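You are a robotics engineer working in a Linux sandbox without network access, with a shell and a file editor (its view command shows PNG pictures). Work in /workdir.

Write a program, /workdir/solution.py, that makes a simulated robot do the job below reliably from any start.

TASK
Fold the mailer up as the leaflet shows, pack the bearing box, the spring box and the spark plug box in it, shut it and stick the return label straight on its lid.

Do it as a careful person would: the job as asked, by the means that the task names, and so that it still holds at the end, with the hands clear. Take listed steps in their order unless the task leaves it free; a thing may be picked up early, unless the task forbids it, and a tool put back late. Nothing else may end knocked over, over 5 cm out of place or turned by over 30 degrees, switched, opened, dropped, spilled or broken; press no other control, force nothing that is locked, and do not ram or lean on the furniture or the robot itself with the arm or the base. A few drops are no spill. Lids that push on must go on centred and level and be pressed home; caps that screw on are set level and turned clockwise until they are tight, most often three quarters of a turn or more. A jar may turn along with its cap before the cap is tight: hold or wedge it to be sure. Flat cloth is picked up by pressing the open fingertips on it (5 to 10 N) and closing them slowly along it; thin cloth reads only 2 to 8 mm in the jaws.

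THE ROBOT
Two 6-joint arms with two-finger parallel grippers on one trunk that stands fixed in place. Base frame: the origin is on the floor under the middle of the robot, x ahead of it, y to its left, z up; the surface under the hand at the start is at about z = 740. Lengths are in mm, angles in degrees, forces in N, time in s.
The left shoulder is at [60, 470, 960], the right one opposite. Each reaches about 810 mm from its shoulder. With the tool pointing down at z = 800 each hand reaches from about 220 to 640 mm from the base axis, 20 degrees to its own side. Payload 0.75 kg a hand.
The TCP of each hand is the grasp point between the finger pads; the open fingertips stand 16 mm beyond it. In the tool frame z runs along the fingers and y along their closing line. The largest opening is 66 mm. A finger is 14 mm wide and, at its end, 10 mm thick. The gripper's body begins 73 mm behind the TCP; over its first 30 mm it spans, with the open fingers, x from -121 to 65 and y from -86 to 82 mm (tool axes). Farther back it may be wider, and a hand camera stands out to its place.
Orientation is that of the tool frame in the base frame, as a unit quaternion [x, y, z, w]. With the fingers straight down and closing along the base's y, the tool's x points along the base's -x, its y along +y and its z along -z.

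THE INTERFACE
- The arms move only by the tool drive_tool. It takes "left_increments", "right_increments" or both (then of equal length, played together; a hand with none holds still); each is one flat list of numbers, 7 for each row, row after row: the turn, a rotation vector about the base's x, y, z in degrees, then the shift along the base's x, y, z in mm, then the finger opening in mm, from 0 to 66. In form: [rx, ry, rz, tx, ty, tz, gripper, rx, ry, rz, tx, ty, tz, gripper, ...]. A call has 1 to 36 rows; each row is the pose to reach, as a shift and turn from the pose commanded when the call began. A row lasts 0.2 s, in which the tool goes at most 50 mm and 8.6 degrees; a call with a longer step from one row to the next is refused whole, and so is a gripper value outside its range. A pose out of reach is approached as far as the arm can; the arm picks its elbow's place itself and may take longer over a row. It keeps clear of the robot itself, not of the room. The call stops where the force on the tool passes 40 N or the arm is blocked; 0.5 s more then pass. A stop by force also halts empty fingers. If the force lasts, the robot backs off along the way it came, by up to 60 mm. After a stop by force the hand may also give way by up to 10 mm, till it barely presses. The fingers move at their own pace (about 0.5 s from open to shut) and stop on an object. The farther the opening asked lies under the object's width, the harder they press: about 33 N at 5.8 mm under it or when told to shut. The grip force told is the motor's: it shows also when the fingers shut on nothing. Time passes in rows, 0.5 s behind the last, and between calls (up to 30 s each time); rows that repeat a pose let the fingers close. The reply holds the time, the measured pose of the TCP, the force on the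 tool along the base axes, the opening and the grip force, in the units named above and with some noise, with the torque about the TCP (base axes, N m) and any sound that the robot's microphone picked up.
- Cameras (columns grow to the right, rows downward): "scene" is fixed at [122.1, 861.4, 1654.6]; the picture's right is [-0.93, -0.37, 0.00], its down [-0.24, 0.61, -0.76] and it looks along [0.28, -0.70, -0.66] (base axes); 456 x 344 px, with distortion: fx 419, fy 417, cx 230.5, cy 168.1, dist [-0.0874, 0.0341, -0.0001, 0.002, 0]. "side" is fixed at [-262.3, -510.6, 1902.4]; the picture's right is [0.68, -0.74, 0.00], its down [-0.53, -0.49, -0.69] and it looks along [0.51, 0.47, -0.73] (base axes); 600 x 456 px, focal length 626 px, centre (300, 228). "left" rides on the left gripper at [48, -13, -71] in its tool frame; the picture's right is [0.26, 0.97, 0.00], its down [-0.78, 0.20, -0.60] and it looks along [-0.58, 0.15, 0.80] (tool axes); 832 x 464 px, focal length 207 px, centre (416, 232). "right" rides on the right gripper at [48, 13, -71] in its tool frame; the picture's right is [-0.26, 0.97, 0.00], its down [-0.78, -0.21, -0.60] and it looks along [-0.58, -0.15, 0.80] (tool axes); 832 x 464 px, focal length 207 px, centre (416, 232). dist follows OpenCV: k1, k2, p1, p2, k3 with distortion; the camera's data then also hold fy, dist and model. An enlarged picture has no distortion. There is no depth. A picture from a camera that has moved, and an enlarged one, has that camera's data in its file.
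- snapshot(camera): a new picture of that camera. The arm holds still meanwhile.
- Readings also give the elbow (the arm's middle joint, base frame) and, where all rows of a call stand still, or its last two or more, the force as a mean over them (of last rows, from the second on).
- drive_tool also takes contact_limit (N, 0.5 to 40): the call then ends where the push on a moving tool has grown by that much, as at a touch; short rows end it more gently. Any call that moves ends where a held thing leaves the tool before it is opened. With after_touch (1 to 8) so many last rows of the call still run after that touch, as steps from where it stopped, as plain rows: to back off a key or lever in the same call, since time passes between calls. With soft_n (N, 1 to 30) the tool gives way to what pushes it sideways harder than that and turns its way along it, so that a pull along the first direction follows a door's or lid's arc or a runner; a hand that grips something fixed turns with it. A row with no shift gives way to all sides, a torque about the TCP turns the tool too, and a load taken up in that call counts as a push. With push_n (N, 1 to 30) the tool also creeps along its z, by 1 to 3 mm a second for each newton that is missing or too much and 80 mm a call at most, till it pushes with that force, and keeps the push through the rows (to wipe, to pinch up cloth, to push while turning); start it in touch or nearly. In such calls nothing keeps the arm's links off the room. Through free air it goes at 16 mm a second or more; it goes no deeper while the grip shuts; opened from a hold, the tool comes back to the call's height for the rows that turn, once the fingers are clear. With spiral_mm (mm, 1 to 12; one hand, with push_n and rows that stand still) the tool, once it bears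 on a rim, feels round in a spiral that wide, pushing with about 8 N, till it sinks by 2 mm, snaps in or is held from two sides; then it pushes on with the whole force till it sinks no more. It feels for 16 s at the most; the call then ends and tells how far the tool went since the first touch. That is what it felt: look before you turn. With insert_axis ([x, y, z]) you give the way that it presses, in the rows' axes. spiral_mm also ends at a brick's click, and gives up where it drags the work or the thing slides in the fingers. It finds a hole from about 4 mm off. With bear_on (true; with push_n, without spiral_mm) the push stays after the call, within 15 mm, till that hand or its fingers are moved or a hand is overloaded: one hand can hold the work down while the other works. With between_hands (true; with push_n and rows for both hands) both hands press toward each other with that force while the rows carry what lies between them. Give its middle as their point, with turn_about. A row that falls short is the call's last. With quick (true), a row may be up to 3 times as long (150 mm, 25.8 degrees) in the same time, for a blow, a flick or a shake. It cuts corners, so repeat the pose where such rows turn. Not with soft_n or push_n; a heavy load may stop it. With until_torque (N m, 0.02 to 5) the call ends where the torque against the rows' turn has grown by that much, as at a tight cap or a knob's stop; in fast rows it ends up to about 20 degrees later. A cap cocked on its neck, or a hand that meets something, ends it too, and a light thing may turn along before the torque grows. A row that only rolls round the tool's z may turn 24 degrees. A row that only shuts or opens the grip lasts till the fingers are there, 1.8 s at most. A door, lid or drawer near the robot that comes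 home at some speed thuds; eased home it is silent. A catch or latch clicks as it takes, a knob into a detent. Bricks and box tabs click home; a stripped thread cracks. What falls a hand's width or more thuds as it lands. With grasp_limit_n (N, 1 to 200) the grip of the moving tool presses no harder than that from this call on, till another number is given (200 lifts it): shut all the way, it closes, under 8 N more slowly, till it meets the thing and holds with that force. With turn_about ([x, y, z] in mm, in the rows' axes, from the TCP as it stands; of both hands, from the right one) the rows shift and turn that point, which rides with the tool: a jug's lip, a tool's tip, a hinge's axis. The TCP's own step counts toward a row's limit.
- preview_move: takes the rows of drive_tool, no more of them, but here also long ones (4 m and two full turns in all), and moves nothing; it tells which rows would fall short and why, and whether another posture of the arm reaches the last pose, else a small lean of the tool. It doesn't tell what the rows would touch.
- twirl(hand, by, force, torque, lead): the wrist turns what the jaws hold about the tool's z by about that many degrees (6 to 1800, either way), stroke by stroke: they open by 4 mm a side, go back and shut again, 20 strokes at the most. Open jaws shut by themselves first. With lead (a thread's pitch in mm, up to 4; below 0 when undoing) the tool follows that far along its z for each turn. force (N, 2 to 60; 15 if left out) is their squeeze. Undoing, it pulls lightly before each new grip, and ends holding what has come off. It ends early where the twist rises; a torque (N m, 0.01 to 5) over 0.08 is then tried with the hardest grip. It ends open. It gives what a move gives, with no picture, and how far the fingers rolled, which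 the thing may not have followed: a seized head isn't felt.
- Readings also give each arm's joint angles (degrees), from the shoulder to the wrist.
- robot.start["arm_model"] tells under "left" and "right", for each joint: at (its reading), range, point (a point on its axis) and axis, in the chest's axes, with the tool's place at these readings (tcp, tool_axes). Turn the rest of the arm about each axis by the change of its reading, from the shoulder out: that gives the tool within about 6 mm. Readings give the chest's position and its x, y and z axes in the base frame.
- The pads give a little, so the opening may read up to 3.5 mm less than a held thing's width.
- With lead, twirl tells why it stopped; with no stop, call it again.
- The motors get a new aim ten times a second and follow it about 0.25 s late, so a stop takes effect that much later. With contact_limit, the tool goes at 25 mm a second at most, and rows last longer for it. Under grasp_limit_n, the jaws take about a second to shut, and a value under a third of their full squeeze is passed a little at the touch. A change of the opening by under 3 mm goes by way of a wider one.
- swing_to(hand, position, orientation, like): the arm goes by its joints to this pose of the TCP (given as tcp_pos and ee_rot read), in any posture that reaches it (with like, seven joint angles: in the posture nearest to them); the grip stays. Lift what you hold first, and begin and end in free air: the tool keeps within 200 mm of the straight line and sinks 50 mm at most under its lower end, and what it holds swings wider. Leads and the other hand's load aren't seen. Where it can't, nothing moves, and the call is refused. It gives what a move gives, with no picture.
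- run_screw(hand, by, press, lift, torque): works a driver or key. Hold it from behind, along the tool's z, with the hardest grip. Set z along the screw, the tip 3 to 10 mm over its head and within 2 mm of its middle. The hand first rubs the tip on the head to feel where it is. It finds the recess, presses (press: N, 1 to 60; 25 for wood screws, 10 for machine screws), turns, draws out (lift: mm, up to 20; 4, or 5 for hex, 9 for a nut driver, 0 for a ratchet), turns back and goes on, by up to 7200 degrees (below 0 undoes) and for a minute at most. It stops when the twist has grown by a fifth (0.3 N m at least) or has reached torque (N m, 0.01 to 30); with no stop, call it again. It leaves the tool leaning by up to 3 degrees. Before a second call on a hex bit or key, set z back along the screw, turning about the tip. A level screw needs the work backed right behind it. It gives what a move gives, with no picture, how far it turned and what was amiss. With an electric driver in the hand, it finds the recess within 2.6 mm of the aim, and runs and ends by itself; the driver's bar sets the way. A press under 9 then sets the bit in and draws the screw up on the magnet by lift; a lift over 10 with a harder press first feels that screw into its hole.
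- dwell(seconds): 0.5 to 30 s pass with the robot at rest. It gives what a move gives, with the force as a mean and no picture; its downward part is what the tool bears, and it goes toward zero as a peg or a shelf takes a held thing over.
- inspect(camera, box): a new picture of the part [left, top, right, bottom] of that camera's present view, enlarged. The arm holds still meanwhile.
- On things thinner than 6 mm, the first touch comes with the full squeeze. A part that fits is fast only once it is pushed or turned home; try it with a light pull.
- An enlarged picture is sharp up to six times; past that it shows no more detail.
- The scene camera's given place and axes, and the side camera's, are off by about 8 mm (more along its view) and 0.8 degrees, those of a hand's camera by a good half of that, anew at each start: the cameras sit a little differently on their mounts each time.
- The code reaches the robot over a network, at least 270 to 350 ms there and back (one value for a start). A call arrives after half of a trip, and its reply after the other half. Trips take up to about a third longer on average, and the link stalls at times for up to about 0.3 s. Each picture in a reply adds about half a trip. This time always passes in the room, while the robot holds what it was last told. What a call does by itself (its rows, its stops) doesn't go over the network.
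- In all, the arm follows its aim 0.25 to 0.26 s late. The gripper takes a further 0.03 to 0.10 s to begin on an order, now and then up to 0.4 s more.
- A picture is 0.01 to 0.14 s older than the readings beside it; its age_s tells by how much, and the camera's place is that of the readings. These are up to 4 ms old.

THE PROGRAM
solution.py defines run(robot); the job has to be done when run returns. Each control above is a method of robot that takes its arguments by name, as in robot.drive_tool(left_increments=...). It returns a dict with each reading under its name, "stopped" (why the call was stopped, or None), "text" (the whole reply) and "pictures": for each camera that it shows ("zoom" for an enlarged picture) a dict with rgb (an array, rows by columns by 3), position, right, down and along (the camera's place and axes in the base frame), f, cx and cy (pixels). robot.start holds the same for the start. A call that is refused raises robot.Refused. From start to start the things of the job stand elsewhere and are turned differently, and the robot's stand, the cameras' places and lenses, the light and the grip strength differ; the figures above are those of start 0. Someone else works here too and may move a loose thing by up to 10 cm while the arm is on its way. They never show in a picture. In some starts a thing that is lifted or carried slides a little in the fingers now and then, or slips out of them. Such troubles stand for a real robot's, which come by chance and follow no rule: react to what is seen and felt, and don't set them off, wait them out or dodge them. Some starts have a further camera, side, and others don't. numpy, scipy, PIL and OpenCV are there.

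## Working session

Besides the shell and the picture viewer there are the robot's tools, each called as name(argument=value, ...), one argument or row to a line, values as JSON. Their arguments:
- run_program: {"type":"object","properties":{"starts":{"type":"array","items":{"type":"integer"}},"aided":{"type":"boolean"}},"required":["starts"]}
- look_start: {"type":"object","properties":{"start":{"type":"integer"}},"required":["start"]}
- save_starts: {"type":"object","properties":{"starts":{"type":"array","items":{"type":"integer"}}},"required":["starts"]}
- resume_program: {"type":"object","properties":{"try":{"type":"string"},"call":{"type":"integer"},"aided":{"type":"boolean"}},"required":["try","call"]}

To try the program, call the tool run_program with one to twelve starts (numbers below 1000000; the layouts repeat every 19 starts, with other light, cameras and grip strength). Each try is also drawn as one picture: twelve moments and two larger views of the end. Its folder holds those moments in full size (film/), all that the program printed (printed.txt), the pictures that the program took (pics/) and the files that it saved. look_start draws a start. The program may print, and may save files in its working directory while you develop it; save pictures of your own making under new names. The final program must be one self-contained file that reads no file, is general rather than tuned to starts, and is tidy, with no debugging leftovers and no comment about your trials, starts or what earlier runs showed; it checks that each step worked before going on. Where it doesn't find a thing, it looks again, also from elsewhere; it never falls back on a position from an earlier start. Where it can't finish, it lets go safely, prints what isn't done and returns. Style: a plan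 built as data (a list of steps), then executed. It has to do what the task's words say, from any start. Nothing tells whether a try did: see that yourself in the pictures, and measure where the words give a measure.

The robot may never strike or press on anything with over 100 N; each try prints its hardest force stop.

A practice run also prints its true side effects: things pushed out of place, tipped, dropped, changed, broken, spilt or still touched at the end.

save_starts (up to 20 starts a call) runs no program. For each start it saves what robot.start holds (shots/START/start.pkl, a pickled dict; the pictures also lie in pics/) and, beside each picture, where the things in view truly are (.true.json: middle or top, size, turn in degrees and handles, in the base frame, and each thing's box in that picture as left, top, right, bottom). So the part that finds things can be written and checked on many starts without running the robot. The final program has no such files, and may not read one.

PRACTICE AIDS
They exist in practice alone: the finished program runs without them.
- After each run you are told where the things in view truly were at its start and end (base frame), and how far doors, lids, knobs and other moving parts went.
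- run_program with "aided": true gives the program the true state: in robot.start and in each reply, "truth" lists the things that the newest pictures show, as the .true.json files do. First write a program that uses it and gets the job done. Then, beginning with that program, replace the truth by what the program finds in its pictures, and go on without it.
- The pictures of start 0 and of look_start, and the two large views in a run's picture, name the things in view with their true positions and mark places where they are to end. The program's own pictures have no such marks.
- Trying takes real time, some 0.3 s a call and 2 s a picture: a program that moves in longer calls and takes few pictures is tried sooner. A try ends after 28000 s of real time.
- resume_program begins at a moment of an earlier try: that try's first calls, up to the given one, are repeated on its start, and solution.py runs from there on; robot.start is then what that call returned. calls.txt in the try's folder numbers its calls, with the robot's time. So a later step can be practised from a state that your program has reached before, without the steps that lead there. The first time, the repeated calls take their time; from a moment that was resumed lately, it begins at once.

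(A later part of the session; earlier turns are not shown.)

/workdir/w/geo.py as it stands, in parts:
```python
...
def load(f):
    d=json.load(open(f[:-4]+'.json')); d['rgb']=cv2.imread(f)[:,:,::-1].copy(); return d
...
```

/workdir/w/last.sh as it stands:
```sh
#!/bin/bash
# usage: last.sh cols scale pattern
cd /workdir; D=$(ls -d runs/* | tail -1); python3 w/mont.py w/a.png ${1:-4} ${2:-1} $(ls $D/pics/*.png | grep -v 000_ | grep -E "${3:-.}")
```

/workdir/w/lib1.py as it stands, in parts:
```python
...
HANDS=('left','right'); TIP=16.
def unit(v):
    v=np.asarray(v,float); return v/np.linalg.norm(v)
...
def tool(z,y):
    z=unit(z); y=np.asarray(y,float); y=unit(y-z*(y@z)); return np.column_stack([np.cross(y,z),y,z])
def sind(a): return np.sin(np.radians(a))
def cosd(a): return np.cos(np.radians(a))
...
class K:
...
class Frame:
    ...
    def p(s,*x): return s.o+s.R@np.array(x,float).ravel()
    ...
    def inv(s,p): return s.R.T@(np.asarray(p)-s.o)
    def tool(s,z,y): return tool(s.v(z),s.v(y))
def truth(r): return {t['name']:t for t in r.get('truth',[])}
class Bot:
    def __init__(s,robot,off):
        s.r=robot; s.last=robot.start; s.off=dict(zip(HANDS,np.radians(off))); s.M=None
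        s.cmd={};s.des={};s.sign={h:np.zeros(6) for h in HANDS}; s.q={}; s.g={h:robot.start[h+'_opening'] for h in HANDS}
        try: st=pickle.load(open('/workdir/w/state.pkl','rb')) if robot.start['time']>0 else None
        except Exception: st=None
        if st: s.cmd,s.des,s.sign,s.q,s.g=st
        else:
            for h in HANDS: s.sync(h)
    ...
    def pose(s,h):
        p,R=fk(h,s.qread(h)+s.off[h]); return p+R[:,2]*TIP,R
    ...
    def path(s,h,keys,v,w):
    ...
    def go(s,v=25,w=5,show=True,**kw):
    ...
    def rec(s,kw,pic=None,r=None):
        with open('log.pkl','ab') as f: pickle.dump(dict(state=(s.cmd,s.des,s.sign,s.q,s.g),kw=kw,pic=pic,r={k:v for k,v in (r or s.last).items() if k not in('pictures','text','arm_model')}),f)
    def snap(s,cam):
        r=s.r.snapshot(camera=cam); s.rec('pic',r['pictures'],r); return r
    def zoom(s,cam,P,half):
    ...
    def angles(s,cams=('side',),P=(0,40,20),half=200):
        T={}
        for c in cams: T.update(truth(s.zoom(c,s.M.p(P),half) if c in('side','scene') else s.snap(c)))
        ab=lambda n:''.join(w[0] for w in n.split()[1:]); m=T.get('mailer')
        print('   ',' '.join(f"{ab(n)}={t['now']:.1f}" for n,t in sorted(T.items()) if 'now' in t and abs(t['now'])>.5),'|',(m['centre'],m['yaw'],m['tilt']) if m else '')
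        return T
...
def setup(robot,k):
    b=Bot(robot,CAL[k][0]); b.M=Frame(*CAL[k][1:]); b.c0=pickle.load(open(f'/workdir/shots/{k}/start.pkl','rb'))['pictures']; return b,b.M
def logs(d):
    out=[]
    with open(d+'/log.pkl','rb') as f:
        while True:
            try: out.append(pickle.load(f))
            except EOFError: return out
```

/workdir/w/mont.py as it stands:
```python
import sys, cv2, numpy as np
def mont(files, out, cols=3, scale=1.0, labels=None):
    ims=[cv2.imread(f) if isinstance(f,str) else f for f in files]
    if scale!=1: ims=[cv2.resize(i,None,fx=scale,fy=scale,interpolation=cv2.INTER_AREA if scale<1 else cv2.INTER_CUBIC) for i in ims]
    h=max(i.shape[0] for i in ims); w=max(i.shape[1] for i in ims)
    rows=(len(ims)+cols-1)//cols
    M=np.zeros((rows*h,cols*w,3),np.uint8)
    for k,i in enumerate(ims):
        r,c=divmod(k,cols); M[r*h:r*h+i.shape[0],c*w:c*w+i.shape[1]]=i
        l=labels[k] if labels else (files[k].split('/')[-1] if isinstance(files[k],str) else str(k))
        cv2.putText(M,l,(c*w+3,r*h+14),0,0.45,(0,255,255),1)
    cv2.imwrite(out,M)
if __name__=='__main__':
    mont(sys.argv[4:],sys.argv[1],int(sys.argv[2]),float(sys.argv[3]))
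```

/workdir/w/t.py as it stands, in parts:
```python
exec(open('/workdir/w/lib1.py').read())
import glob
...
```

View /workdir/w/a.png

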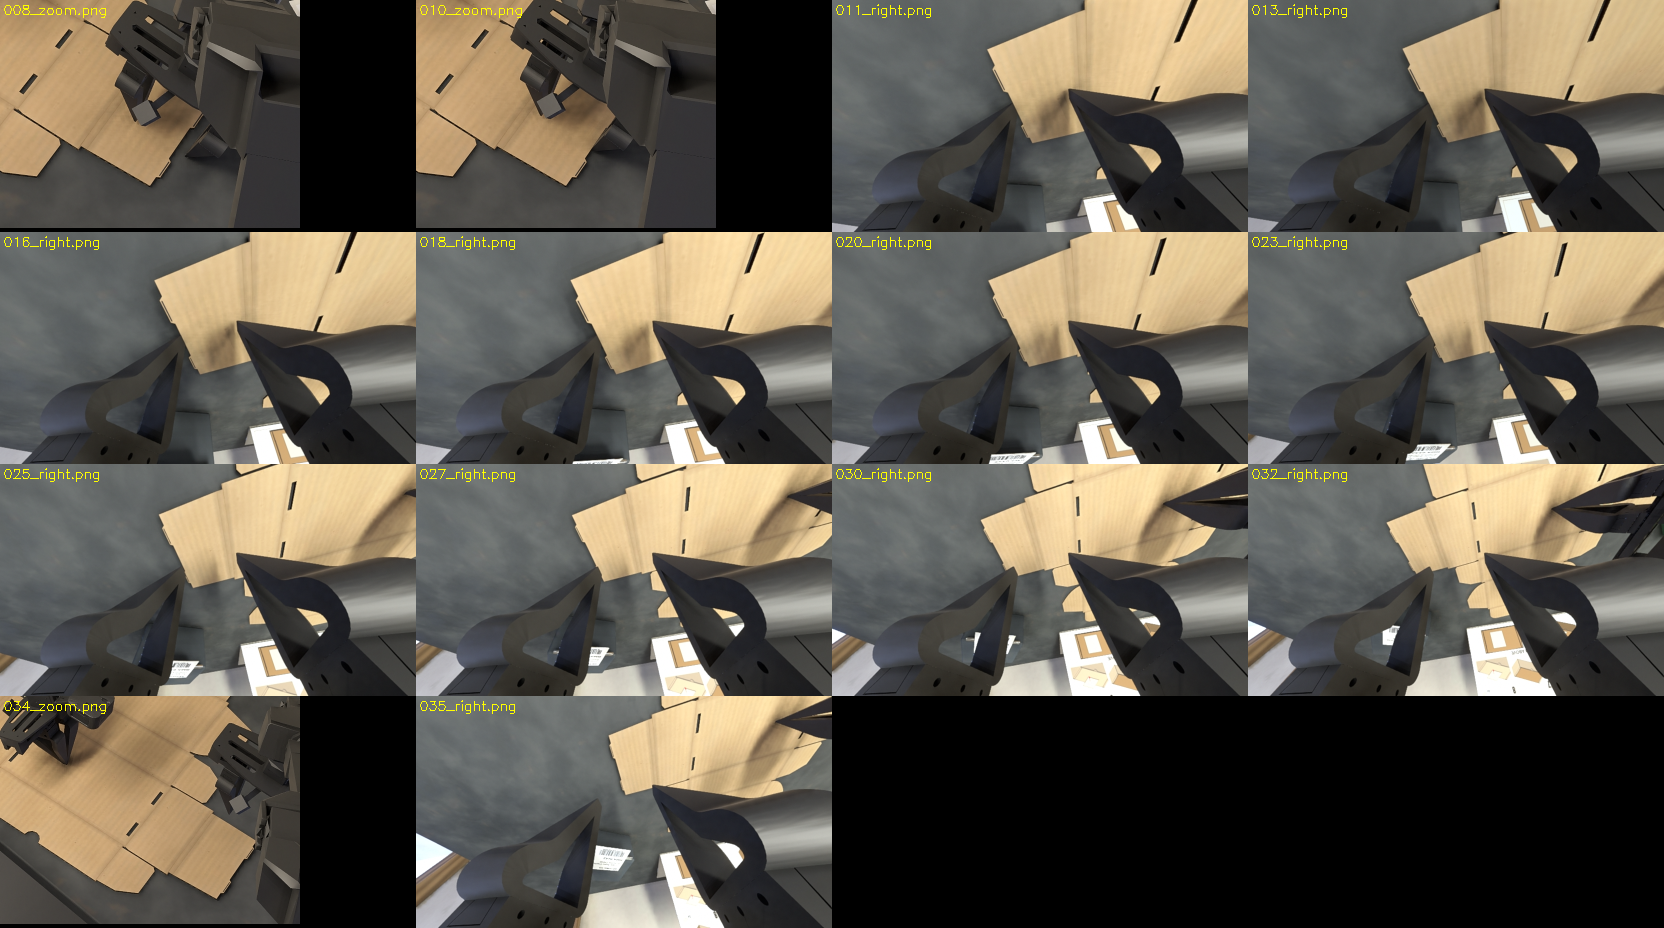

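```bash
cd /workdir && cat > w/exp.py <<'E'
Z=np.array([0,0,1.])
def arc(M,H,u,r,a,t,sd,g,n=None,lift=0):
    "outer fingertip at radius r, angle a about hinge point H; tool tilted by t toward the hinge"
    u=unit(u); R=M.tool(-u*sind(t)-Z*cosd(t),u*sd)
    return K(M.p(np.asarray(H)+u*r*cosd(a)+Z*(r*sind(a)+lift)),R,g,side=sd,n=n)
def run(robot):
    b,M=setup(robot,0)
    RL=M.tool((.4,0,-1),(0,1,0)); g=60
    H=(103,0,0); u=(1,0,0); sd=-1
    A=lambda r,a,t,n=None,lift=0: arc(M,H,u,r,a,t,sd,g,n,lift)
    k=A(139,0,6,lift=100); k.joint=True
    b.go(left=[K(M.p(-30,0,150),RL,0,joint=True),K(M.p(-30,0,20))],right=[k,A(139,0,6,lift=15)],show=False)
    b.go(left=[K(M.p(-30,0,4),n=3),K(f=(0,0,-15),n=3)],right=[A(139,0,6,4,-.5)])
    b.go(right=[A(127,0,6,4),A(126,2,14,1),A(126,4,22,1),A(125,7,30,1),A(124,11,36,1),A(120,18,40,2),A(112,30,40,3)]); print(b.last['right_force'])
    b.angles(('side','right'),P=(150,0,0),half=130)
    b.go(right=[A(100,40,40,3),A(80,42,40,3),A(55,42,40,3)])
    b.angles(('side','right'),P=(150,0,0),half=130)
    for a in (60,90):
        b.go(right=[A(50,a,45,5)]);  b.angles(('side',),P=(150,0,0),half=130)
        b.go(right=[A(50,25,45,6)]);  b.angles(('side',),P=(150,0,0),half=130)
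E
cat w/lib1.py w/exp.py > solution.py
```

```text
(no output)
```

run_program(
  starts=[0],
  aided=true,
)

```text
start 0: the program ran to its end; ended at 35 s after 19 calls; force stops 0; side effects: return box is still touched; picture: runs/012_start0/film.png
truly, at the start (base frame, mm): mailer middle [374.0, -22.0, 741.0], turned -84.0 degrees; bearing box middle [595.0, 392.0, 749.0], turned -48.0 degrees; mailer inside top [378.0, -21.0, 743.0], turned -84.0 degrees; spring box middle [424.0, 280.0, 749.0], turned 48.0 degrees; spark plug box middle [605.0, 232.0, 751.0], turned 101.0 degrees; return label middle [554.0, -312.0, 815.0], turned -120.0 degrees; mailer front wall middle [287.0, -30.0, 741.0], turned to 0.0 degrees (shut 90.0, open 0.0); mailer right outer wall middle [388.0, -156.0, 741.0], turned to -0.0 degrees (shut 90.0, open 0.0); mailer right front ear middle [300.0, -155.0, 741.0], turned to -0.0 degrees (shut 90.0, open 0.0); mailer right wall top middle [391.0, -191.0, 741.0], turned to 0.0 degrees (shut 90.0, open 0.0); mailer back wall middle [462.0, -13.0, 741.0], turned to -0.0 degrees (shut 90.0, open 0.0); mailer right back ear middle [473.0, -138.0, 741.0], turned to 0.0 degrees (shut 90.0, open 0.0); mailer right inner wall middle [394.0, -225.0, 741.0], turned to 0.0 degrees (shut 90.0, open 0.0); mailer left front ear middle [276.0, 94.0, 741.0], turned to -0.0 degrees (shut 90.0, open 0.0); mailer left outer wall middle [361.0, 113.0, 741.0], turned to -0.0 degrees (shut 90.0, open 0.0); mailer left back ear middle [448.0, 111.0, 741.0], turned to 0.0 degrees (shut 90.0, open 0.0)
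truly, at the end (base frame, mm): mailer middle [375.0, -22.0, 741.0], turned -84.0 degrees; bearing box middle [595.0, 392.0, 749.0], turned -48.0 degrees; mailer inside top [379.0, -22.0, 743.0], turned -84.0 degrees; spring box middle [424.0, 280.0, 749.0], turned 48.0 degrees; spark plug box middle [605.0, 232.0, 751.0], turned 101.0 degrees; return label middle [554.0, -312.0, 815.0], turned -120.0 degrees; mailer right outer wall middle [388.0, -157.0, 742.0], turned to 0.4 degrees (shut 90.0, open 0.0); mailer right wall top middle [391.0, -191.0, 742.0], turned to 0.7 degrees (shut 90.0, open 0.0); mailer right inner wall middle [395.0, -225.0, 743.0], turned to 0.6 degrees (shut 90.0, open 0.0); mailer back wall middle [462.0, -14.0, 741.0], turned to 0.0 degrees (shut 90.0, open 0.0); mailer front wall middle [287.0, -31.0, 742.0], turned to 0.0 degrees (shut 90.0, open 0.0); mailer left outer wall middle [361.0, 112.0, 741.0], turned to 0.0 degrees (shut 90.0, open 0.0); mailer right front ear middle [301.0, -155.0, 742.0], turned to 0.0 degrees (shut 90.0, open 0.0); mailer right back ear middle [473.0, -138.0, 742.0], turned to 0.0 degrees (shut 90.0, open 0.0); mailer left back ear middle [448.0, 111.0, 741.0], turned to 0.0 degrees (shut 90.0, open 0.0); mailer left front ear middle [276.0, 93.0, 742.0], turned to 0.0 degrees (shut 90.0, open 0.0)
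truly, parts that move: mailer front wall turns from 90 (shut) to 0 (open) degrees: 0 at the start, 0 to 0 on the way, 0 at the end; mailer right outer wall turns from 90 (shut) to 0 (open) degrees: -0 at the start, -0 to 0.4 on the way, 0.4 at the end; mailer right front ear turns from 90 (shut) to 0 (open) degrees: -0 at the start, -0 to -0 on the way, 0 at the end; mailer right wall top turns from 90 (shut) to 0 (open) degrees: 0 at the start, 0 to 0.7 on the way, 0.7 at the end; mailer back wall turns from 90 (shut) to 0 (open) degrees: -0 at the start, -0 to -0 on the way, 0 at the end; mailer right back ear turns from 90 (shut) to 0 (open) degrees: 0 at the start, 0 to 0 on the way, 0 at the end; mailer right inner wall turns from 90 (shut) to 0 (open) degrees: 0 at the start, 0 to 0.6 on the way, 0.6 at the end; mailer left front ear turns from 90 (shut) to 0 (open) degrees: -0 at the start, -0 to -0 on the way, 0 at the end
t16 l p[-29.6  -0.5   4.5] e[ 0.4 -0.5  0.5] F[  2.3   1.7 -16.5] g0.1
t16 r p[213.4   1.6   2.9] e[1.3 1.6 0.3] F[ 0.9 -6.4  4. ] g59.9
t20 r p[178.1  -1.1  74.7] e[ 1.1 -1.1 -0.6] F[-3.3  3.7 -1.8] g59.9
[-1.4, -0.7, -3.8]
    riw=0.6 rwt=0.7 | ([375.0, -22.0, 741.0], -84.0, 0)
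t24 r p[120.9   0.3  56. ] e[ 0.   0.3 -0. ] F[ 0.4 -1.   0.9] g59.9
    riw=0.6 rwt=0.7 | ([375.0, -22.0, 741.0], -84.0, 0)
t26 r p[105.1   1.4  66.1] e[-1.7  1.4  1.5] F[ 4.7 -4.7  2.1] g59.9
    riw=0.6 rwt=0.7 | ([375.0, -22.0, 741.0], -84.0, 0)
t29 r p[126.    0.2  43.7] e[-1.1  0.2  1.3] F[-0.4  1.7 -2.3] g59.9
    riw=0.6 rwt=0.7 | ([375.0, -22.0, 741.0], -84.0, 0)
t32 r p[81.6  1.2 71.3] e[-0.1  1.2  0.1] F[ 5.1 -5.4  2.7] g59.9
    rwt=0.7 | ([375.0, -22.0, 741.0], -84.0, 0)
t34 r p[127.1  -0.1  42.1] e[-0.  -0.1 -0.2] F[-3.   3.5 -1.5] g59.9
    riw=0.6 rwt=0.7 | ([375.0, -22.0, 741.0], -84.0, 0)
```

```bash
cd /workdir && w/last.sh 4 0.5
```

```text
(no output)
```

View /workdir/w/a.png

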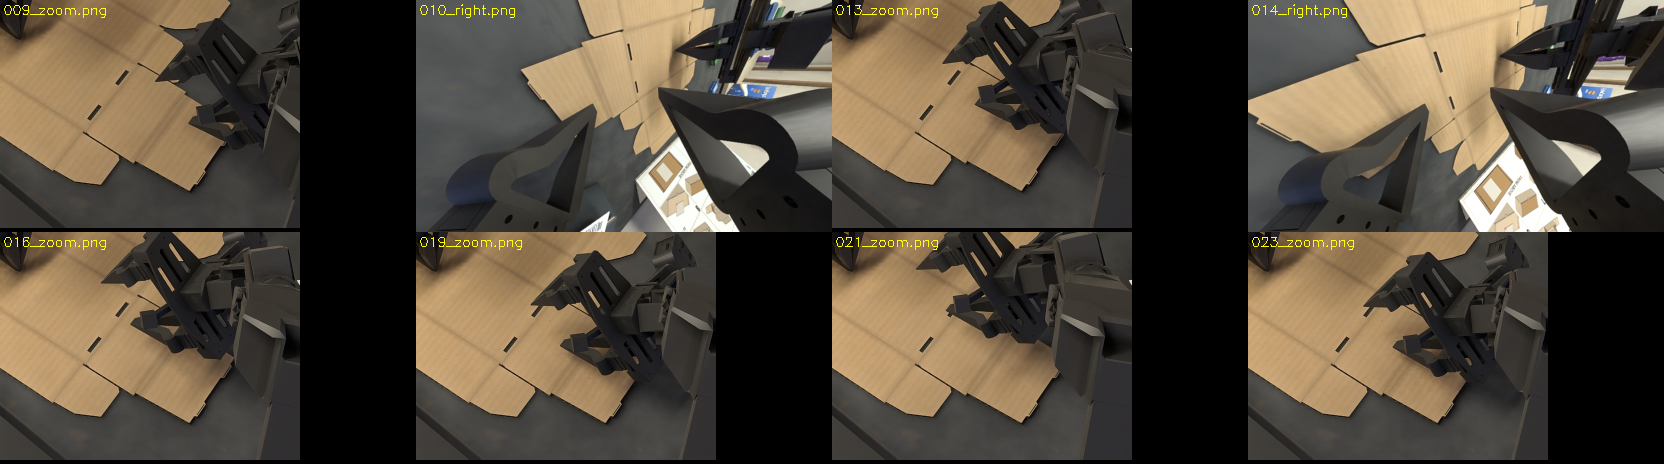

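```bash
cd /workdir && cat > w/exp.py <<'E'
Z=np.array([0,0,1.])
def arc(M,H,u,r,a,t,sd,g,n=None,lift=0):
    u=unit(u); R=M.tool(-u*sind(t)-Z*cosd(t),u*sd)
    return K(M.p(np.asarray(H)+u*r*cosd(a)+Z*(r*sind(a)+lift)),R,g,side=sd,n=n)
def run(robot):
    b,M=setup(robot,0)
    RL=M.tool((.4,0,-1),(0,1,0)); g=60
    H=np.array([103.,0,0]); u=(1,0,0); sd=-1
    A=lambda r,a,t,n=None,lift=0: arc(M,H,u,r,a,t,sd,g,n,lift)
    k=A(139,0,6,lift=100); k.joint=True
    b.go(left=[K(M.p(-30,0,150),RL,0,joint=True),K(M.p(-30,0,20))],right=[k,A(139,0,6,lift=15)],show=False)
    b.go(left=[K(M.p(-30,0,4),n=3),K(f=(0,0,-22),n=3)],show=False)
    def rep():
        T=truth(b.snap('right')); a=[T.get('mailer right '+n,{}).get('now',np.nan) for n in('outer wall','wall top','inner wall')]
        c=np.cumsum(a); p,R=b.pose('right'); e=M.inv(p+R[:,1]*sd*b.last['right_opening']/2)
        print(f"  ang {np.array(a)} edge x {103+np.dot([63,7,60],cosd(c)):.1f} z {np.dot([63,7,60],sind(c)):.1f} tip {e} F {M.R.T@b.last['right_force']} g {b.last['right_opening']} m {T.get('mailer',{}).get('centre')}")
        return np.dot([63,7,60],sind(c))>.5*e[2]-2
    for t0,od,t1 in ((6,6,6),(0,6,0),(6,6,30),(12,6,12)):
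        print(t0,od,t1)
        b.go(right=[A(140,0,t0,lift=20),A(140,0,t0,4,-1+t0*.1)],show=False); b.go(right=[A(130-od,0,t0,5,-.5+t0*.1)],show=False); rep()
        for a,f in ((2,.1),(4,.4),(7,.8),(11,1),(18,1),(30,1)):
            b.go(right=[A(130-od,a,t0+(t1-t0)*f,4)],show=False)
            if not rep(): break
        else: break
        b.go(right=[A(140,0,t0,lift=40)],show=False)
E
cat w/lib1.py w/exp.py > solution.py
```

```text
(no output)
```

run_program(
  starts=[0],
  aided=true,
)

```text
start 0: the program ran to its end; ended at 56 s after 38 calls; force stops 0; side effects: return box is still touched; return box right inner is still touched; picture: runs/013_start0/film.png
truly, at the start (base frame, mm): mailer middle [374.0, -22.0, 741.0], turned -84.0 degrees; bearing box middle [595.0, 392.0, 749.0], turned -48.0 degrees; mailer inside top [378.0, -21.0, 743.0], turned -84.0 degrees; spring box middle [424.0, 280.0, 749.0], turned 48.0 degrees; spark plug box middle [605.0, 232.0, 751.0], turned 101.0 degrees; return label middle [554.0, -312.0, 815.0], turned -120.0 degrees; mailer front wall middle [287.0, -30.0, 741.0], turned to 0.0 degrees (shut 90.0, open 0.0); mailer right outer wall middle [388.0, -156.0, 741.0], turned to -0.0 degrees (shut 90.0, open 0.0); mailer right front ear middle [300.0, -155.0, 741.0], turned to -0.0 degrees (shut 90.0, open 0.0); mailer right wall top middle [391.0, -191.0, 741.0], turned to 0.0 degrees (shut 90.0, open 0.0); mailer back wall middle [462.0, -13.0, 741.0], turned to -0.0 degrees (shut 90.0, open 0.0); mailer right back ear middle [473.0, -138.0, 741.0], turned to 0.0 degrees (shut 90.0, open 0.0); mailer right inner wall middle [394.0, -225.0, 741.0], turned to 0.0 degrees (shut 90.0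, open 0.0); mailer left front ear middle [276.0, 94.0, 741.0], turned to -0.0 degrees (shut 90.0, open 0.0); mailer left outer wall middle [361.0, 113.0, 741.0], turned to -0.0 degrees (shut 90.0, open 0.0); mailer left back ear middle [448.0, 111.0, 741.0], turned to 0.0 degrees (shut 90.0, open 0.0)
truly, at the end (base frame, mm): mailer middle [375.0, -22.0, 741.0], turned -84.0 degrees; bearing box middle [595.0, 392.0, 749.0], turned -48.0 degrees; mailer inside top [379.0, -21.0, 743.0], turned -84.0 degrees; spring box middle [424.0, 280.0, 749.0], turned 48.0 degrees; spark plug box middle [605.0, 232.0, 751.0], turned 101.0 degrees; return label middle [554.0, -312.0, 815.0], turned -120.0 degrees; mailer right inner wall middle [394.0, -213.0, 782.0], turned to 13.7 degrees (shut 90.0, open 0.0); mailer right wall top middle [392.0, -188.0, 759.0], turned to 14.7 degrees (shut 90.0, open 0.0); mailer front wall middle [287.0, -31.0, 742.0], turned to 0.0 degrees (shut 90.0, open 0.0); mailer back wall middle [462.0, -13.0, 741.0], turned to 0.0 degrees (shut 90.0, open 0.0); mailer left outer wall middle [361.0, 113.0, 741.0], turned to 0.0 degrees (shut 90.0, open 0.0); mailer right outer wall middle [388.0, -155.0, 750.0], turned to 14.9 degrees (shut 90.0, open 0.0); mailer left front ear middle [276.0, 94.0, 742.0], turned to 0.0 degrees (shut 90.0, open 0.0); mailer left back ear middle [448.0, 111.0, 741.0], turned to 0.0 degrees (shut 90.0, open 0.0); mailer left wall top middle [357.0, 147.0, 742.0], turned to -0.0 degrees (shut 90.0, open 0.0); mailer right back ear middle [473.0, -137.0, 742.0], turned to 0.0 degrees (shut 90.0, open 0.0)
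truly, parts that move: mailer front wall turns from 90 (shut) to 0 (open) degrees: 0 at the start, 0 to 0 on the way, 0 at the end; mailer right outer wall turns from 90 (shut) to 0 (open) degrees: -0 at the start, -0 to 14.9 on the way, 14.9 at the end; mailer right front ear turns from 90 (shut) to 0 (open) degrees: -0 at the start, -0 to -0 on the way, 0 at the end; mailer right wall top turns from 90 (shut) to 0 (open) degrees: 0 at the start, -0.3 to 14.7 on the way, 14.7 at the end; mailer back wall turns from 90 (shut) to 0 (open) degrees: -0 at the start, -0 to -0 on the way, 0 at the end; mailer right back ear turns from 90 (shut) to 0 (open) degrees: 0 at the start, 0 to 0 on the way, 0 at the end; mailer right inner wall turns from 90 (shut) to 0 (open) degrees: 0 at the start, 0 to 13.7 on the way, 13.7 at the end; mailer left front ear turns from 90 (shut) to 0 (open) degrees: -0 at the start, -0 to -0 on the way, 0 at the end
6 6 6
  ang [ 0. -0. -0.] edge x 233.0 z 0.0 tip [233.1   0.3  -0.3] F [ 8.  -9.   5.6] g 60.8 m [374.0, -22.0, 741.0]
  ang [ 1.1 -0.  -0. ] edge x 233.0 z 2.5 tip [233.1   0.8   2.5] F [ 4.5  2.6 -4. ] g 61.4 m [374.0, -22.0, 741.0]
  ang [1.7 1.3 1.1] edge x 232.8 z 6.5 tip [232.9   1.1   6.3] F [ 4.4  1.3 -4.7] g 61.1 m [374.0, -22.0, 741.0]
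  ang [2.6 3.8 3.6] edge x 232.0 z 14.1 tip [232.2   2.3  14.6] F [ 3.2  0.6 -4.4] g 60.8 m [374.0, -22.0, 741.0]
  ang [0.  0.4 0.6] edge x 233.0 z 1.1 tip [225.2   0.9  23.1] F [ 1.1 -0.3 -3.9] g 60.2 m [374.0, -22.0, 741.0]
0 6 0
  ang [-0.   0.1  0.4] edge x 233.0 z 0.5 tip [234.5   3.2   2.8] F [11.  -6.3  8.5] g 59.1 m [374.0, -22.0, 741.0]
  ang [0.  0.1 0.4] edge x 233.0 z 0.5 tip [226.4   2.4   5.3] F [-1.3  2.  -3.9] g 60.0 m [374.0, -22.0, 741.0]
6 6 30
  ang [0.  0.1 0.3] edge x 233.0 z 0.4 tip [233.    0.1  -0.3] F [ 9.1 -8.7  8. ] g 60.7 m [374.0, -22.0, 741.0]
  ang [1.  0.1 0.3] edge x 233.0 z 2.7 tip [232.9   0.3   1.9] F [ 1.4  5.4 -3.6] g 60.7 m [374.0, -22.0, 741.0]
  ang [2.  0.8 0.5] edge x 232.9 z 6.0 tip [233.1   0.2   5.5] F [ 3.5  4.9 -4.7] g 61.1 m [374.0, -22.0, 741.0]
  ang [2.  3.8 3.6] edge x 232.1 z 12.7 tip [232.4   0.2  12.2] F [ 4.   4.1 -3.8] g 61.1 m [375.0, -22.0, 741.0]
  ang [2.4 7.4 7.2] edge x 230.2 z 21.4 tip [230.4   0.7  21.4] F [ 3.9  4.2 -2.7] g 60.7 m [375.0, -22.0, 741.0]
  ang [ 5.9 11.6 11.1] edge x 225.0 z 37.3 tip [225.5   0.8  37.5] F [ 4.6 -1.  -3.7] g 60.5 m [375.0, -22.0, 741.0]
  ang [14.9 14.6 13.6] edge x 213.8 z 60.6 tip [214.2   0.9  61.3] F [ 3.8 -1.7 -4.2] g 60.2 m [375.0, -22.0, 741.0]
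```

```bash
cd /workdir && python3 - <<'E'
s=open('/workdir/w/lib1.py').read()
s=s.replace("""        try: st=pickle.load(open('/workdir/w/state.pkl','rb')) if robot.start['time']>0 else None
        except Exception: st=None
""","""        st=None
        if robot.start['time']>0:
            import glob,os
            for d in sorted(glob.glob('/workdir/runs/*/log.pkl'))[::-1]:
                m=[l for l in logs(os.path.dirname(d)) if abs(l['r']['time']-robot.start['time'])<.06 and all(np.allclose(l['r'][h+'_tcp_pos'],robot.start[h+'_tcp_pos'],atol=1) for h in HANDS if h+'_tcp_pos' in l['r'])]
                if m: st=m[0]['state']; print('state from',d); break
            assert st
""")
s=s.replace("r=s.r.snapshot(camera=cam); s.rec('pic',r['pictures'],r)","r=s.r.snapshot(camera=cam); s.rec('pic',r['pictures'],{**s.last,**r})")
s=s.replace("; s.rec('pic',r['pictures'],r); return r","; s.rec('pic',r['pictures'],{**s.last,**r}); return r")
s+='''Z=np.array([0,0,1.])
def arc(M,H,u,r,a,t,sd,g,n=None,lift=0):
    u=unit(u); R=M.tool(-u*sind(t)-Z*cosd(t),u*sd)
    return K(M.p(np.asarray(H)+u*r*cosd(a)+Z*(r*sind(a)+lift)),R,g,side=sd,n=n)
'''
open('/workdir/w/lib1.py','w').write(s)
E
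tail -3 runs/013_start0/calls.txt
cat > w/exp.py <<'E'
def run(robot):
    b,M=setup(robot,0)
    H=np.array([103.,0,0]); u=(1,0,0); sd=-1; g=60
    A=lambda r,a,t,n=None,lift=0,g=60: arc(M,H,u,r,a,t,sd,g,n,lift)
    ang=lambda: b.angles(('side',),P=(150,0,30),half=130)
    b.go(right=[A(118,36,45,5),A(105,45,70,8)]); ang()
    b.go(right=[A(100,60,70,5),A(95,75,70,5)]); ang()
    b.go(right=[A(110,45,70,8),A(160,30,70,6)]); ang()
    b.last=robot.dwell(seconds=20); ang()
    b.snap('right')
E
cat w/lib1.py w/exp.py > solution.py
```

```text
36 53.2 s snapshot
37 55.0 s drive_tool
38 55.3 s snapshot
```

resume_program(
  try="013_start0",
  call=37,
  aided=true,
)

```text
start 0: the program crashed; ended at 54 s after 0 calls; force stops 0; side effects: return box is still touched; picture: runs/014_start0/film.png
truly, at the start (base frame, mm): mailer middle [374.0, -22.0, 741.0], turned -84.0 degrees; bearing box middle [595.0, 392.0, 749.0], turned -48.0 degrees; mailer inside top [378.0, -21.0, 743.0], turned -84.0 degrees; spring box middle [424.0, 280.0, 749.0], turned 48.0 degrees; spark plug box middle [605.0, 232.0, 751.0], turned 101.0 degrees; return label middle [554.0, -312.0, 815.0], turned -120.0 degrees; mailer front wall middle [287.0, -30.0, 741.0], turned to 0.0 degrees (shut 90.0, open 0.0); mailer right outer wall middle [388.0, -156.0, 741.0], turned to -0.0 degrees (shut 90.0, open 0.0); mailer right front ear middle [300.0, -155.0, 741.0], turned to -0.0 degrees (shut 90.0, open 0.0); mailer right wall top middle [391.0, -191.0, 741.0], turned to 0.0 degrees (shut 90.0, open 0.0); mailer back wall middle [462.0, -13.0, 741.0], turned to -0.0 degrees (shut 90.0, open 0.0); mailer right back ear middle [473.0, -138.0, 741.0], turned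 to 0.0 degrees (shut 90.0, open 0.0); mailer right inner wall middle [394.0, -225.0, 741.0], turned to 0.0 degrees (shut 90.0, open 0.0); mailer left front ear middle [276.0, 94.0, 741.0], turned to -0.0 degrees (shut 90.0, open 0.0); mailer left outer wall middle [361.0, 113.0, 741.0], turned to -0.0 degrees (shut 90.0, open 0.0); mailer left back ear middle [448.0, 111.0, 741.0], turned to 0.0 degrees (shut 90.0, open 0.0)
truly, at the end (base frame, mm): mailer middle [374.0, -22.0, 741.0], turned -84.0 degrees; bearing box middle [595.0, 392.0, 749.0], turned -48.0 degrees; mailer inside top [378.0, -21.0, 743.0], turned -84.0 degrees; spring box middle [424.0, 280.0, 749.0], turned 48.0 degrees; spark plug box middle [605.0, 232.0, 751.0], turned 101.0 degrees; return label middle [554.0, -312.0, 815.0], turned -120.0 degrees; mailer right inner wall middle [393.0, -213.0, 783.0], turned to 13.4 degrees (shut 90.0, open 0.0); mailer right wall top middle [391.0, -188.0, 760.0], turned to 14.3 degrees (shut 90.0, open 0.0); mailer front wall middle [287.0, -30.0, 741.0], turned to 0.0 degrees (shut 90.0, open 0.0); mailer back wall middle [462.0, -13.0, 741.0], turned to 0.0 degrees (shut 90.0, open 0.0); mailer left outer wall middle [361.0, 113.0, 741.0], turned to 0.0 degrees (shut 90.0, open 0.0); mailer right outer wall middle [388.0, -155.0, 750.0], turned to 15.7 degrees (shut 90.0, open 0.0); mailer left back ear middle [448.0, 111.0, 741.0], turned to 0.0 degrees (shut 90.0, open 0.0); mailer left front ear middle [276.0, 94.0, 742.0], turned to 0.0 degrees (shut 90.0, open 0.0); mailer left wall top middle [357.0, 147.0, 742.0], turned to -0.0 degrees (shut 90.0, open 0.0); mailer right back ear middle [473.0, -137.0, 742.0], turned to 0.0 degrees (shut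 90.0, open 0.0)
truly, parts that move: mailer front wall turns from 90 (shut) to 0 (open) degrees: 0 at the start, 0 to 0 on the way, 0 at the end; mailer right outer wall turns from 90 (shut) to 0 (open) degrees: -0 at the start, -0 to 15.7 on the way, 15.7 at the end; mailer right front ear turns from 90 (shut) to 0 (open) degrees: -0 at the start, -0 to -0 on the way, 0 at the end; mailer right wall top turns from 90 (shut) to 0 (open) degrees: 0 at the start, -0.2 to 14.3 on the way, 14.3 at the end; mailer back wall turns from 90 (shut) to 0 (open) degrees: -0 at the start, -0 to -0 on the way, 0 at the end; mailer right back ear turns from 90 (shut) to 0 (open) degrees: 0 at the start, 0 to 0 on the way, 0 at the end; mailer right inner wall turns from 90 (shut) to 0 (open) degrees: 0 at the start, 0 to 13.4 on the way, 13.4 at the end; mailer left front ear turns from 90 (shut) to 0 (open) degrees: -0 at the start, -0 to -0 on the way, 0 at the end
Traceback (most recent call last):
  File "solution.py", line 170, in run
    b,M=setup(robot,0)
        ~~~~~^^^^^^^^^
  File "solution.py", line 158, in setup
    b=Bot(robot,CAL[k][0]); b.M=Frame(*CAL[k][1:]); b.c0=pickle.load(open(f'/workdir/shots/{k}/start.pkl','rb'))['pictures']; return b,b.M
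  File "solution.py", line 79, in __init__
    m=[l for l in logs(os.path.dirname(d)) if abs(l['r']['time']-robot.start['time'])<.06 and all(np.allclose(l['r'][h+'_tcp_pos'],robot.start[h+'_tcp_pos'],atol=1) for h in HANDS if h+'_tcp_pos' in l['r'])]
                                                  ~~~~~~^^^^^^^^
KeyError: 'time'
```

```bash
cd /workdir && w/last.sh 3 0.6
```

```text
ls: cannot access 'runs/014_start0/pics/*.png': No such file or directory
Traceback (most recent call last):
  File "/workdir/w/mont.py", line 14, in <module>
    mont(sys.argv[4:],sys.argv[1],int(sys.argv[2]),float(sys.argv[3]))
    ~~~~^^^^^^^^^^^^^^^^^^^^^^^^^^^^^^^^^^^^^^^^^^^^^^^^^^^^^^^^^^^^^^
  File "/workdir/w/mont.py", line 5, in mont
    h=max(i.shape[0] for i in ims); w=max(i.shape[1] for i in ims)
ValueError: max() iterable argument is empty
```

View /workdir/w/a.png

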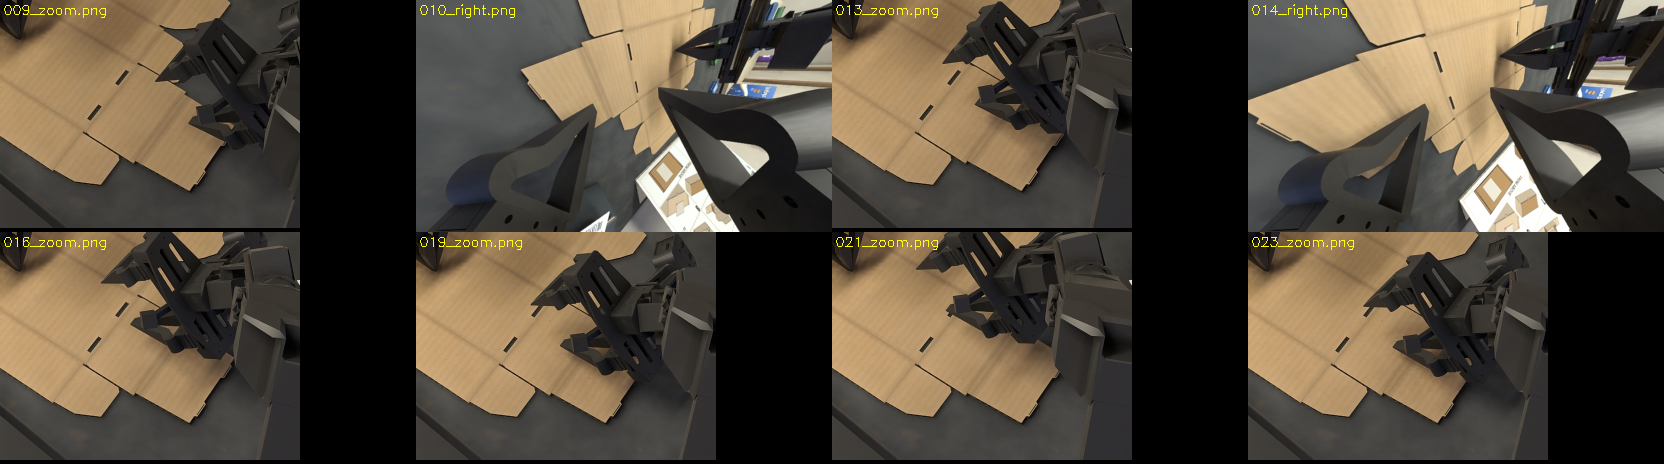

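```bash
cd /workdir && python3 - <<'E'
s=open('/workdir/w/lib1.py').read()
a=s.index("        st=None\n"); e=s.index("        if st:")
s=s[:a]+"""        st=None; s.t0=0
        if robot.start['time']>0:
            d='/workdir/runs/'+RESUME[0]; t=float([l.split()[1] for l in open(d+'/calls.txt') if l.split()[0]==str(RESUME[1])][0])
            st=min([l for l in logs(d) if l['kw']!='pic'],key=lambda l:abs(l['r']['time']-t))['state']
"""+s[e:]
open('/workdir/w/lib1.py','w').write(s)
E
(echo "RESUME=('013_start0',37)"; cat w/lib1.py w/exp.py) > solution.py; rm -f w/a.png
```

```text
(no output)
```

resume_program(
  try="013_start0",
  call=37,
  aided=true,
)

```text
start 0: the program ran to its end; ended at 87 s after 9 calls; force stops 0; side effects: return box is still touched; picture: runs/015_start0/film.png
truly, at the start (base frame, mm): mailer middle [374.0, -22.0, 741.0], turned -84.0 degrees; bearing box middle [595.0, 392.0, 749.0], turned -48.0 degrees; mailer inside top [378.0, -21.0, 743.0], turned -84.0 degrees; spring box middle [424.0, 280.0, 749.0], turned 48.0 degrees; spark plug box middle [605.0, 232.0, 751.0], turned 101.0 degrees; return label middle [554.0, -312.0, 815.0], turned -120.0 degrees; mailer front wall middle [287.0, -30.0, 741.0], turned to 0.0 degrees (shut 90.0, open 0.0); mailer right outer wall middle [388.0, -156.0, 741.0], turned to -0.0 degrees (shut 90.0, open 0.0); mailer right front ear middle [300.0, -155.0, 741.0], turned to -0.0 degrees (shut 90.0, open 0.0); mailer right wall top middle [391.0, -191.0, 741.0], turned to 0.0 degrees (shut 90.0, open 0.0); mailer back wall middle [462.0, -13.0, 741.0], turned to -0.0 degrees (shut 90.0, open 0.0); mailer right back ear middle [473.0, -138.0, 741.0], turned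 to 0.0 degrees (shut 90.0, open 0.0); mailer right inner wall middle [394.0, -225.0, 741.0], turned to 0.0 degrees (shut 90.0, open 0.0); mailer left front ear middle [276.0, 94.0, 741.0], turned to -0.0 degrees (shut 90.0, open 0.0); mailer left outer wall middle [361.0, 113.0, 741.0], turned to -0.0 degrees (shut 90.0, open 0.0); mailer left back ear middle [448.0, 111.0, 741.0], turned to 0.0 degrees (shut 90.0, open 0.0)
truly, at the end (base frame, mm): mailer middle [374.0, -22.0, 741.0], turned -84.0 degrees; bearing box middle [595.0, 392.0, 749.0], turned -48.0 degrees; mailer inside top [378.0, -21.0, 743.0], turned -84.0 degrees; spring box middle [424.0, 280.0, 749.0], turned 48.0 degrees; spark plug box middle [605.0, 232.0, 751.0], turned 101.0 degrees; return label middle [554.0, -312.0, 815.0], turned -120.0 degrees; mailer front wall middle [287.0, -30.0, 742.0], turned to 0.0 degrees (shut 90.0, open 0.0); mailer back wall middle [462.0, -13.0, 741.0], turned to 0.0 degrees (shut 90.0, open 0.0); mailer left outer wall middle [361.0, 113.0, 741.0], turned to 0.0 degrees (shut 90.0, open 0.0); mailer right inner wall middle [395.0, -225.0, 743.0], turned to -1.4 degrees (shut 90.0, open 0.0); mailer left back ear middle [448.0, 111.0, 742.0], turned to 0.0 degrees (shut 90.0, open 0.0); mailer left front ear middle [276.0, 94.0, 742.0], turned to 0.0 degrees (shut 90.0, open 0.0); mailer left wall top middle [357.0, 147.0, 742.0], turned to -0.0 degrees (shut 90.0, open 0.0); mailer right wall top middle [391.0, -191.0, 743.0], turned to 1.0 degrees (shut 90.0, open 0.0); mailer right outer wall middle [388.0, -156.0, 742.0], turned to 0.9 degrees (shut 90.0, open 0.0); mailer left inner wall middle [354.0, 182.0, 742.0], turned to -0.0 degrees (shut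 90.0, open 0.0)
truly, parts that move: mailer front wall turns from 90 (shut) to 0 (open) degrees: 0 at the start, 0 to 0 on the way, 0 at the end; mailer right outer wall turns from 90 (shut) to 0 (open) degrees: -0 at the start, -0 to 15.6 on the way, 0.9 at the end; mailer right front ear turns from 90 (shut) to 0 (open) degrees: -0 at the start, -0 to -0 on the way, 0 at the end; mailer right wall top turns from 90 (shut) to 0 (open) degrees: 0 at the start, 0 to 14.2 on the way, 1 at the end; mailer back wall turns from 90 (shut) to 0 (open) degrees: -0 at the start, -0 to -0 on the way, 0 at the end; mailer right back ear turns from 90 (shut) to 0 (open) degrees: 0 at the start, 0 to 0 on the way, 0 at the end; mailer right inner wall turns from 90 (shut) to 0 (open) degrees: 0 at the start, -1.5 to 13.3 on the way, -1.4 at the end; mailer left front ear turns from 90 (shut) to 0 (open) degrees: -0 at the start, -0 to -0 on the way, 0 at the end
t57 r p[166.9  -0.7 102.5] e[-0.1 -0.7  0.1] F[-5.8  9.1 -4.8] g60.1
    riw=-1.5 row=0.9 rwt=1.0 | ([374.0, -22.0, 741.0], -84.0, 0)
t60 r p[117.    0.8 121.3] e[-0.4  0.8  1.4] F[ 0.4 -0.2 -1.1] g60.1
    riw=-1.5 row=0.9 rwt=1.0 | ([374.0, -22.0, 741.0], -84.0, 0)
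t64 r p[230.8  -0.7 108.8] e[-0.5 -0.7  0.6] F[-2.7  5.7 -2. ] g60.1
    riw=-1.5 row=0.9 rwt=1.0 | ([374.0, -22.0, 741.0], -84.0, 0)
    riw=-1.4 row=0.9 rwt=1.0 | ([374.0, -22.0, 741.0], -84.0, 0)
```

```bash
cd /workdir && w/last.sh 3 0.6
```

```text
(no output)
```

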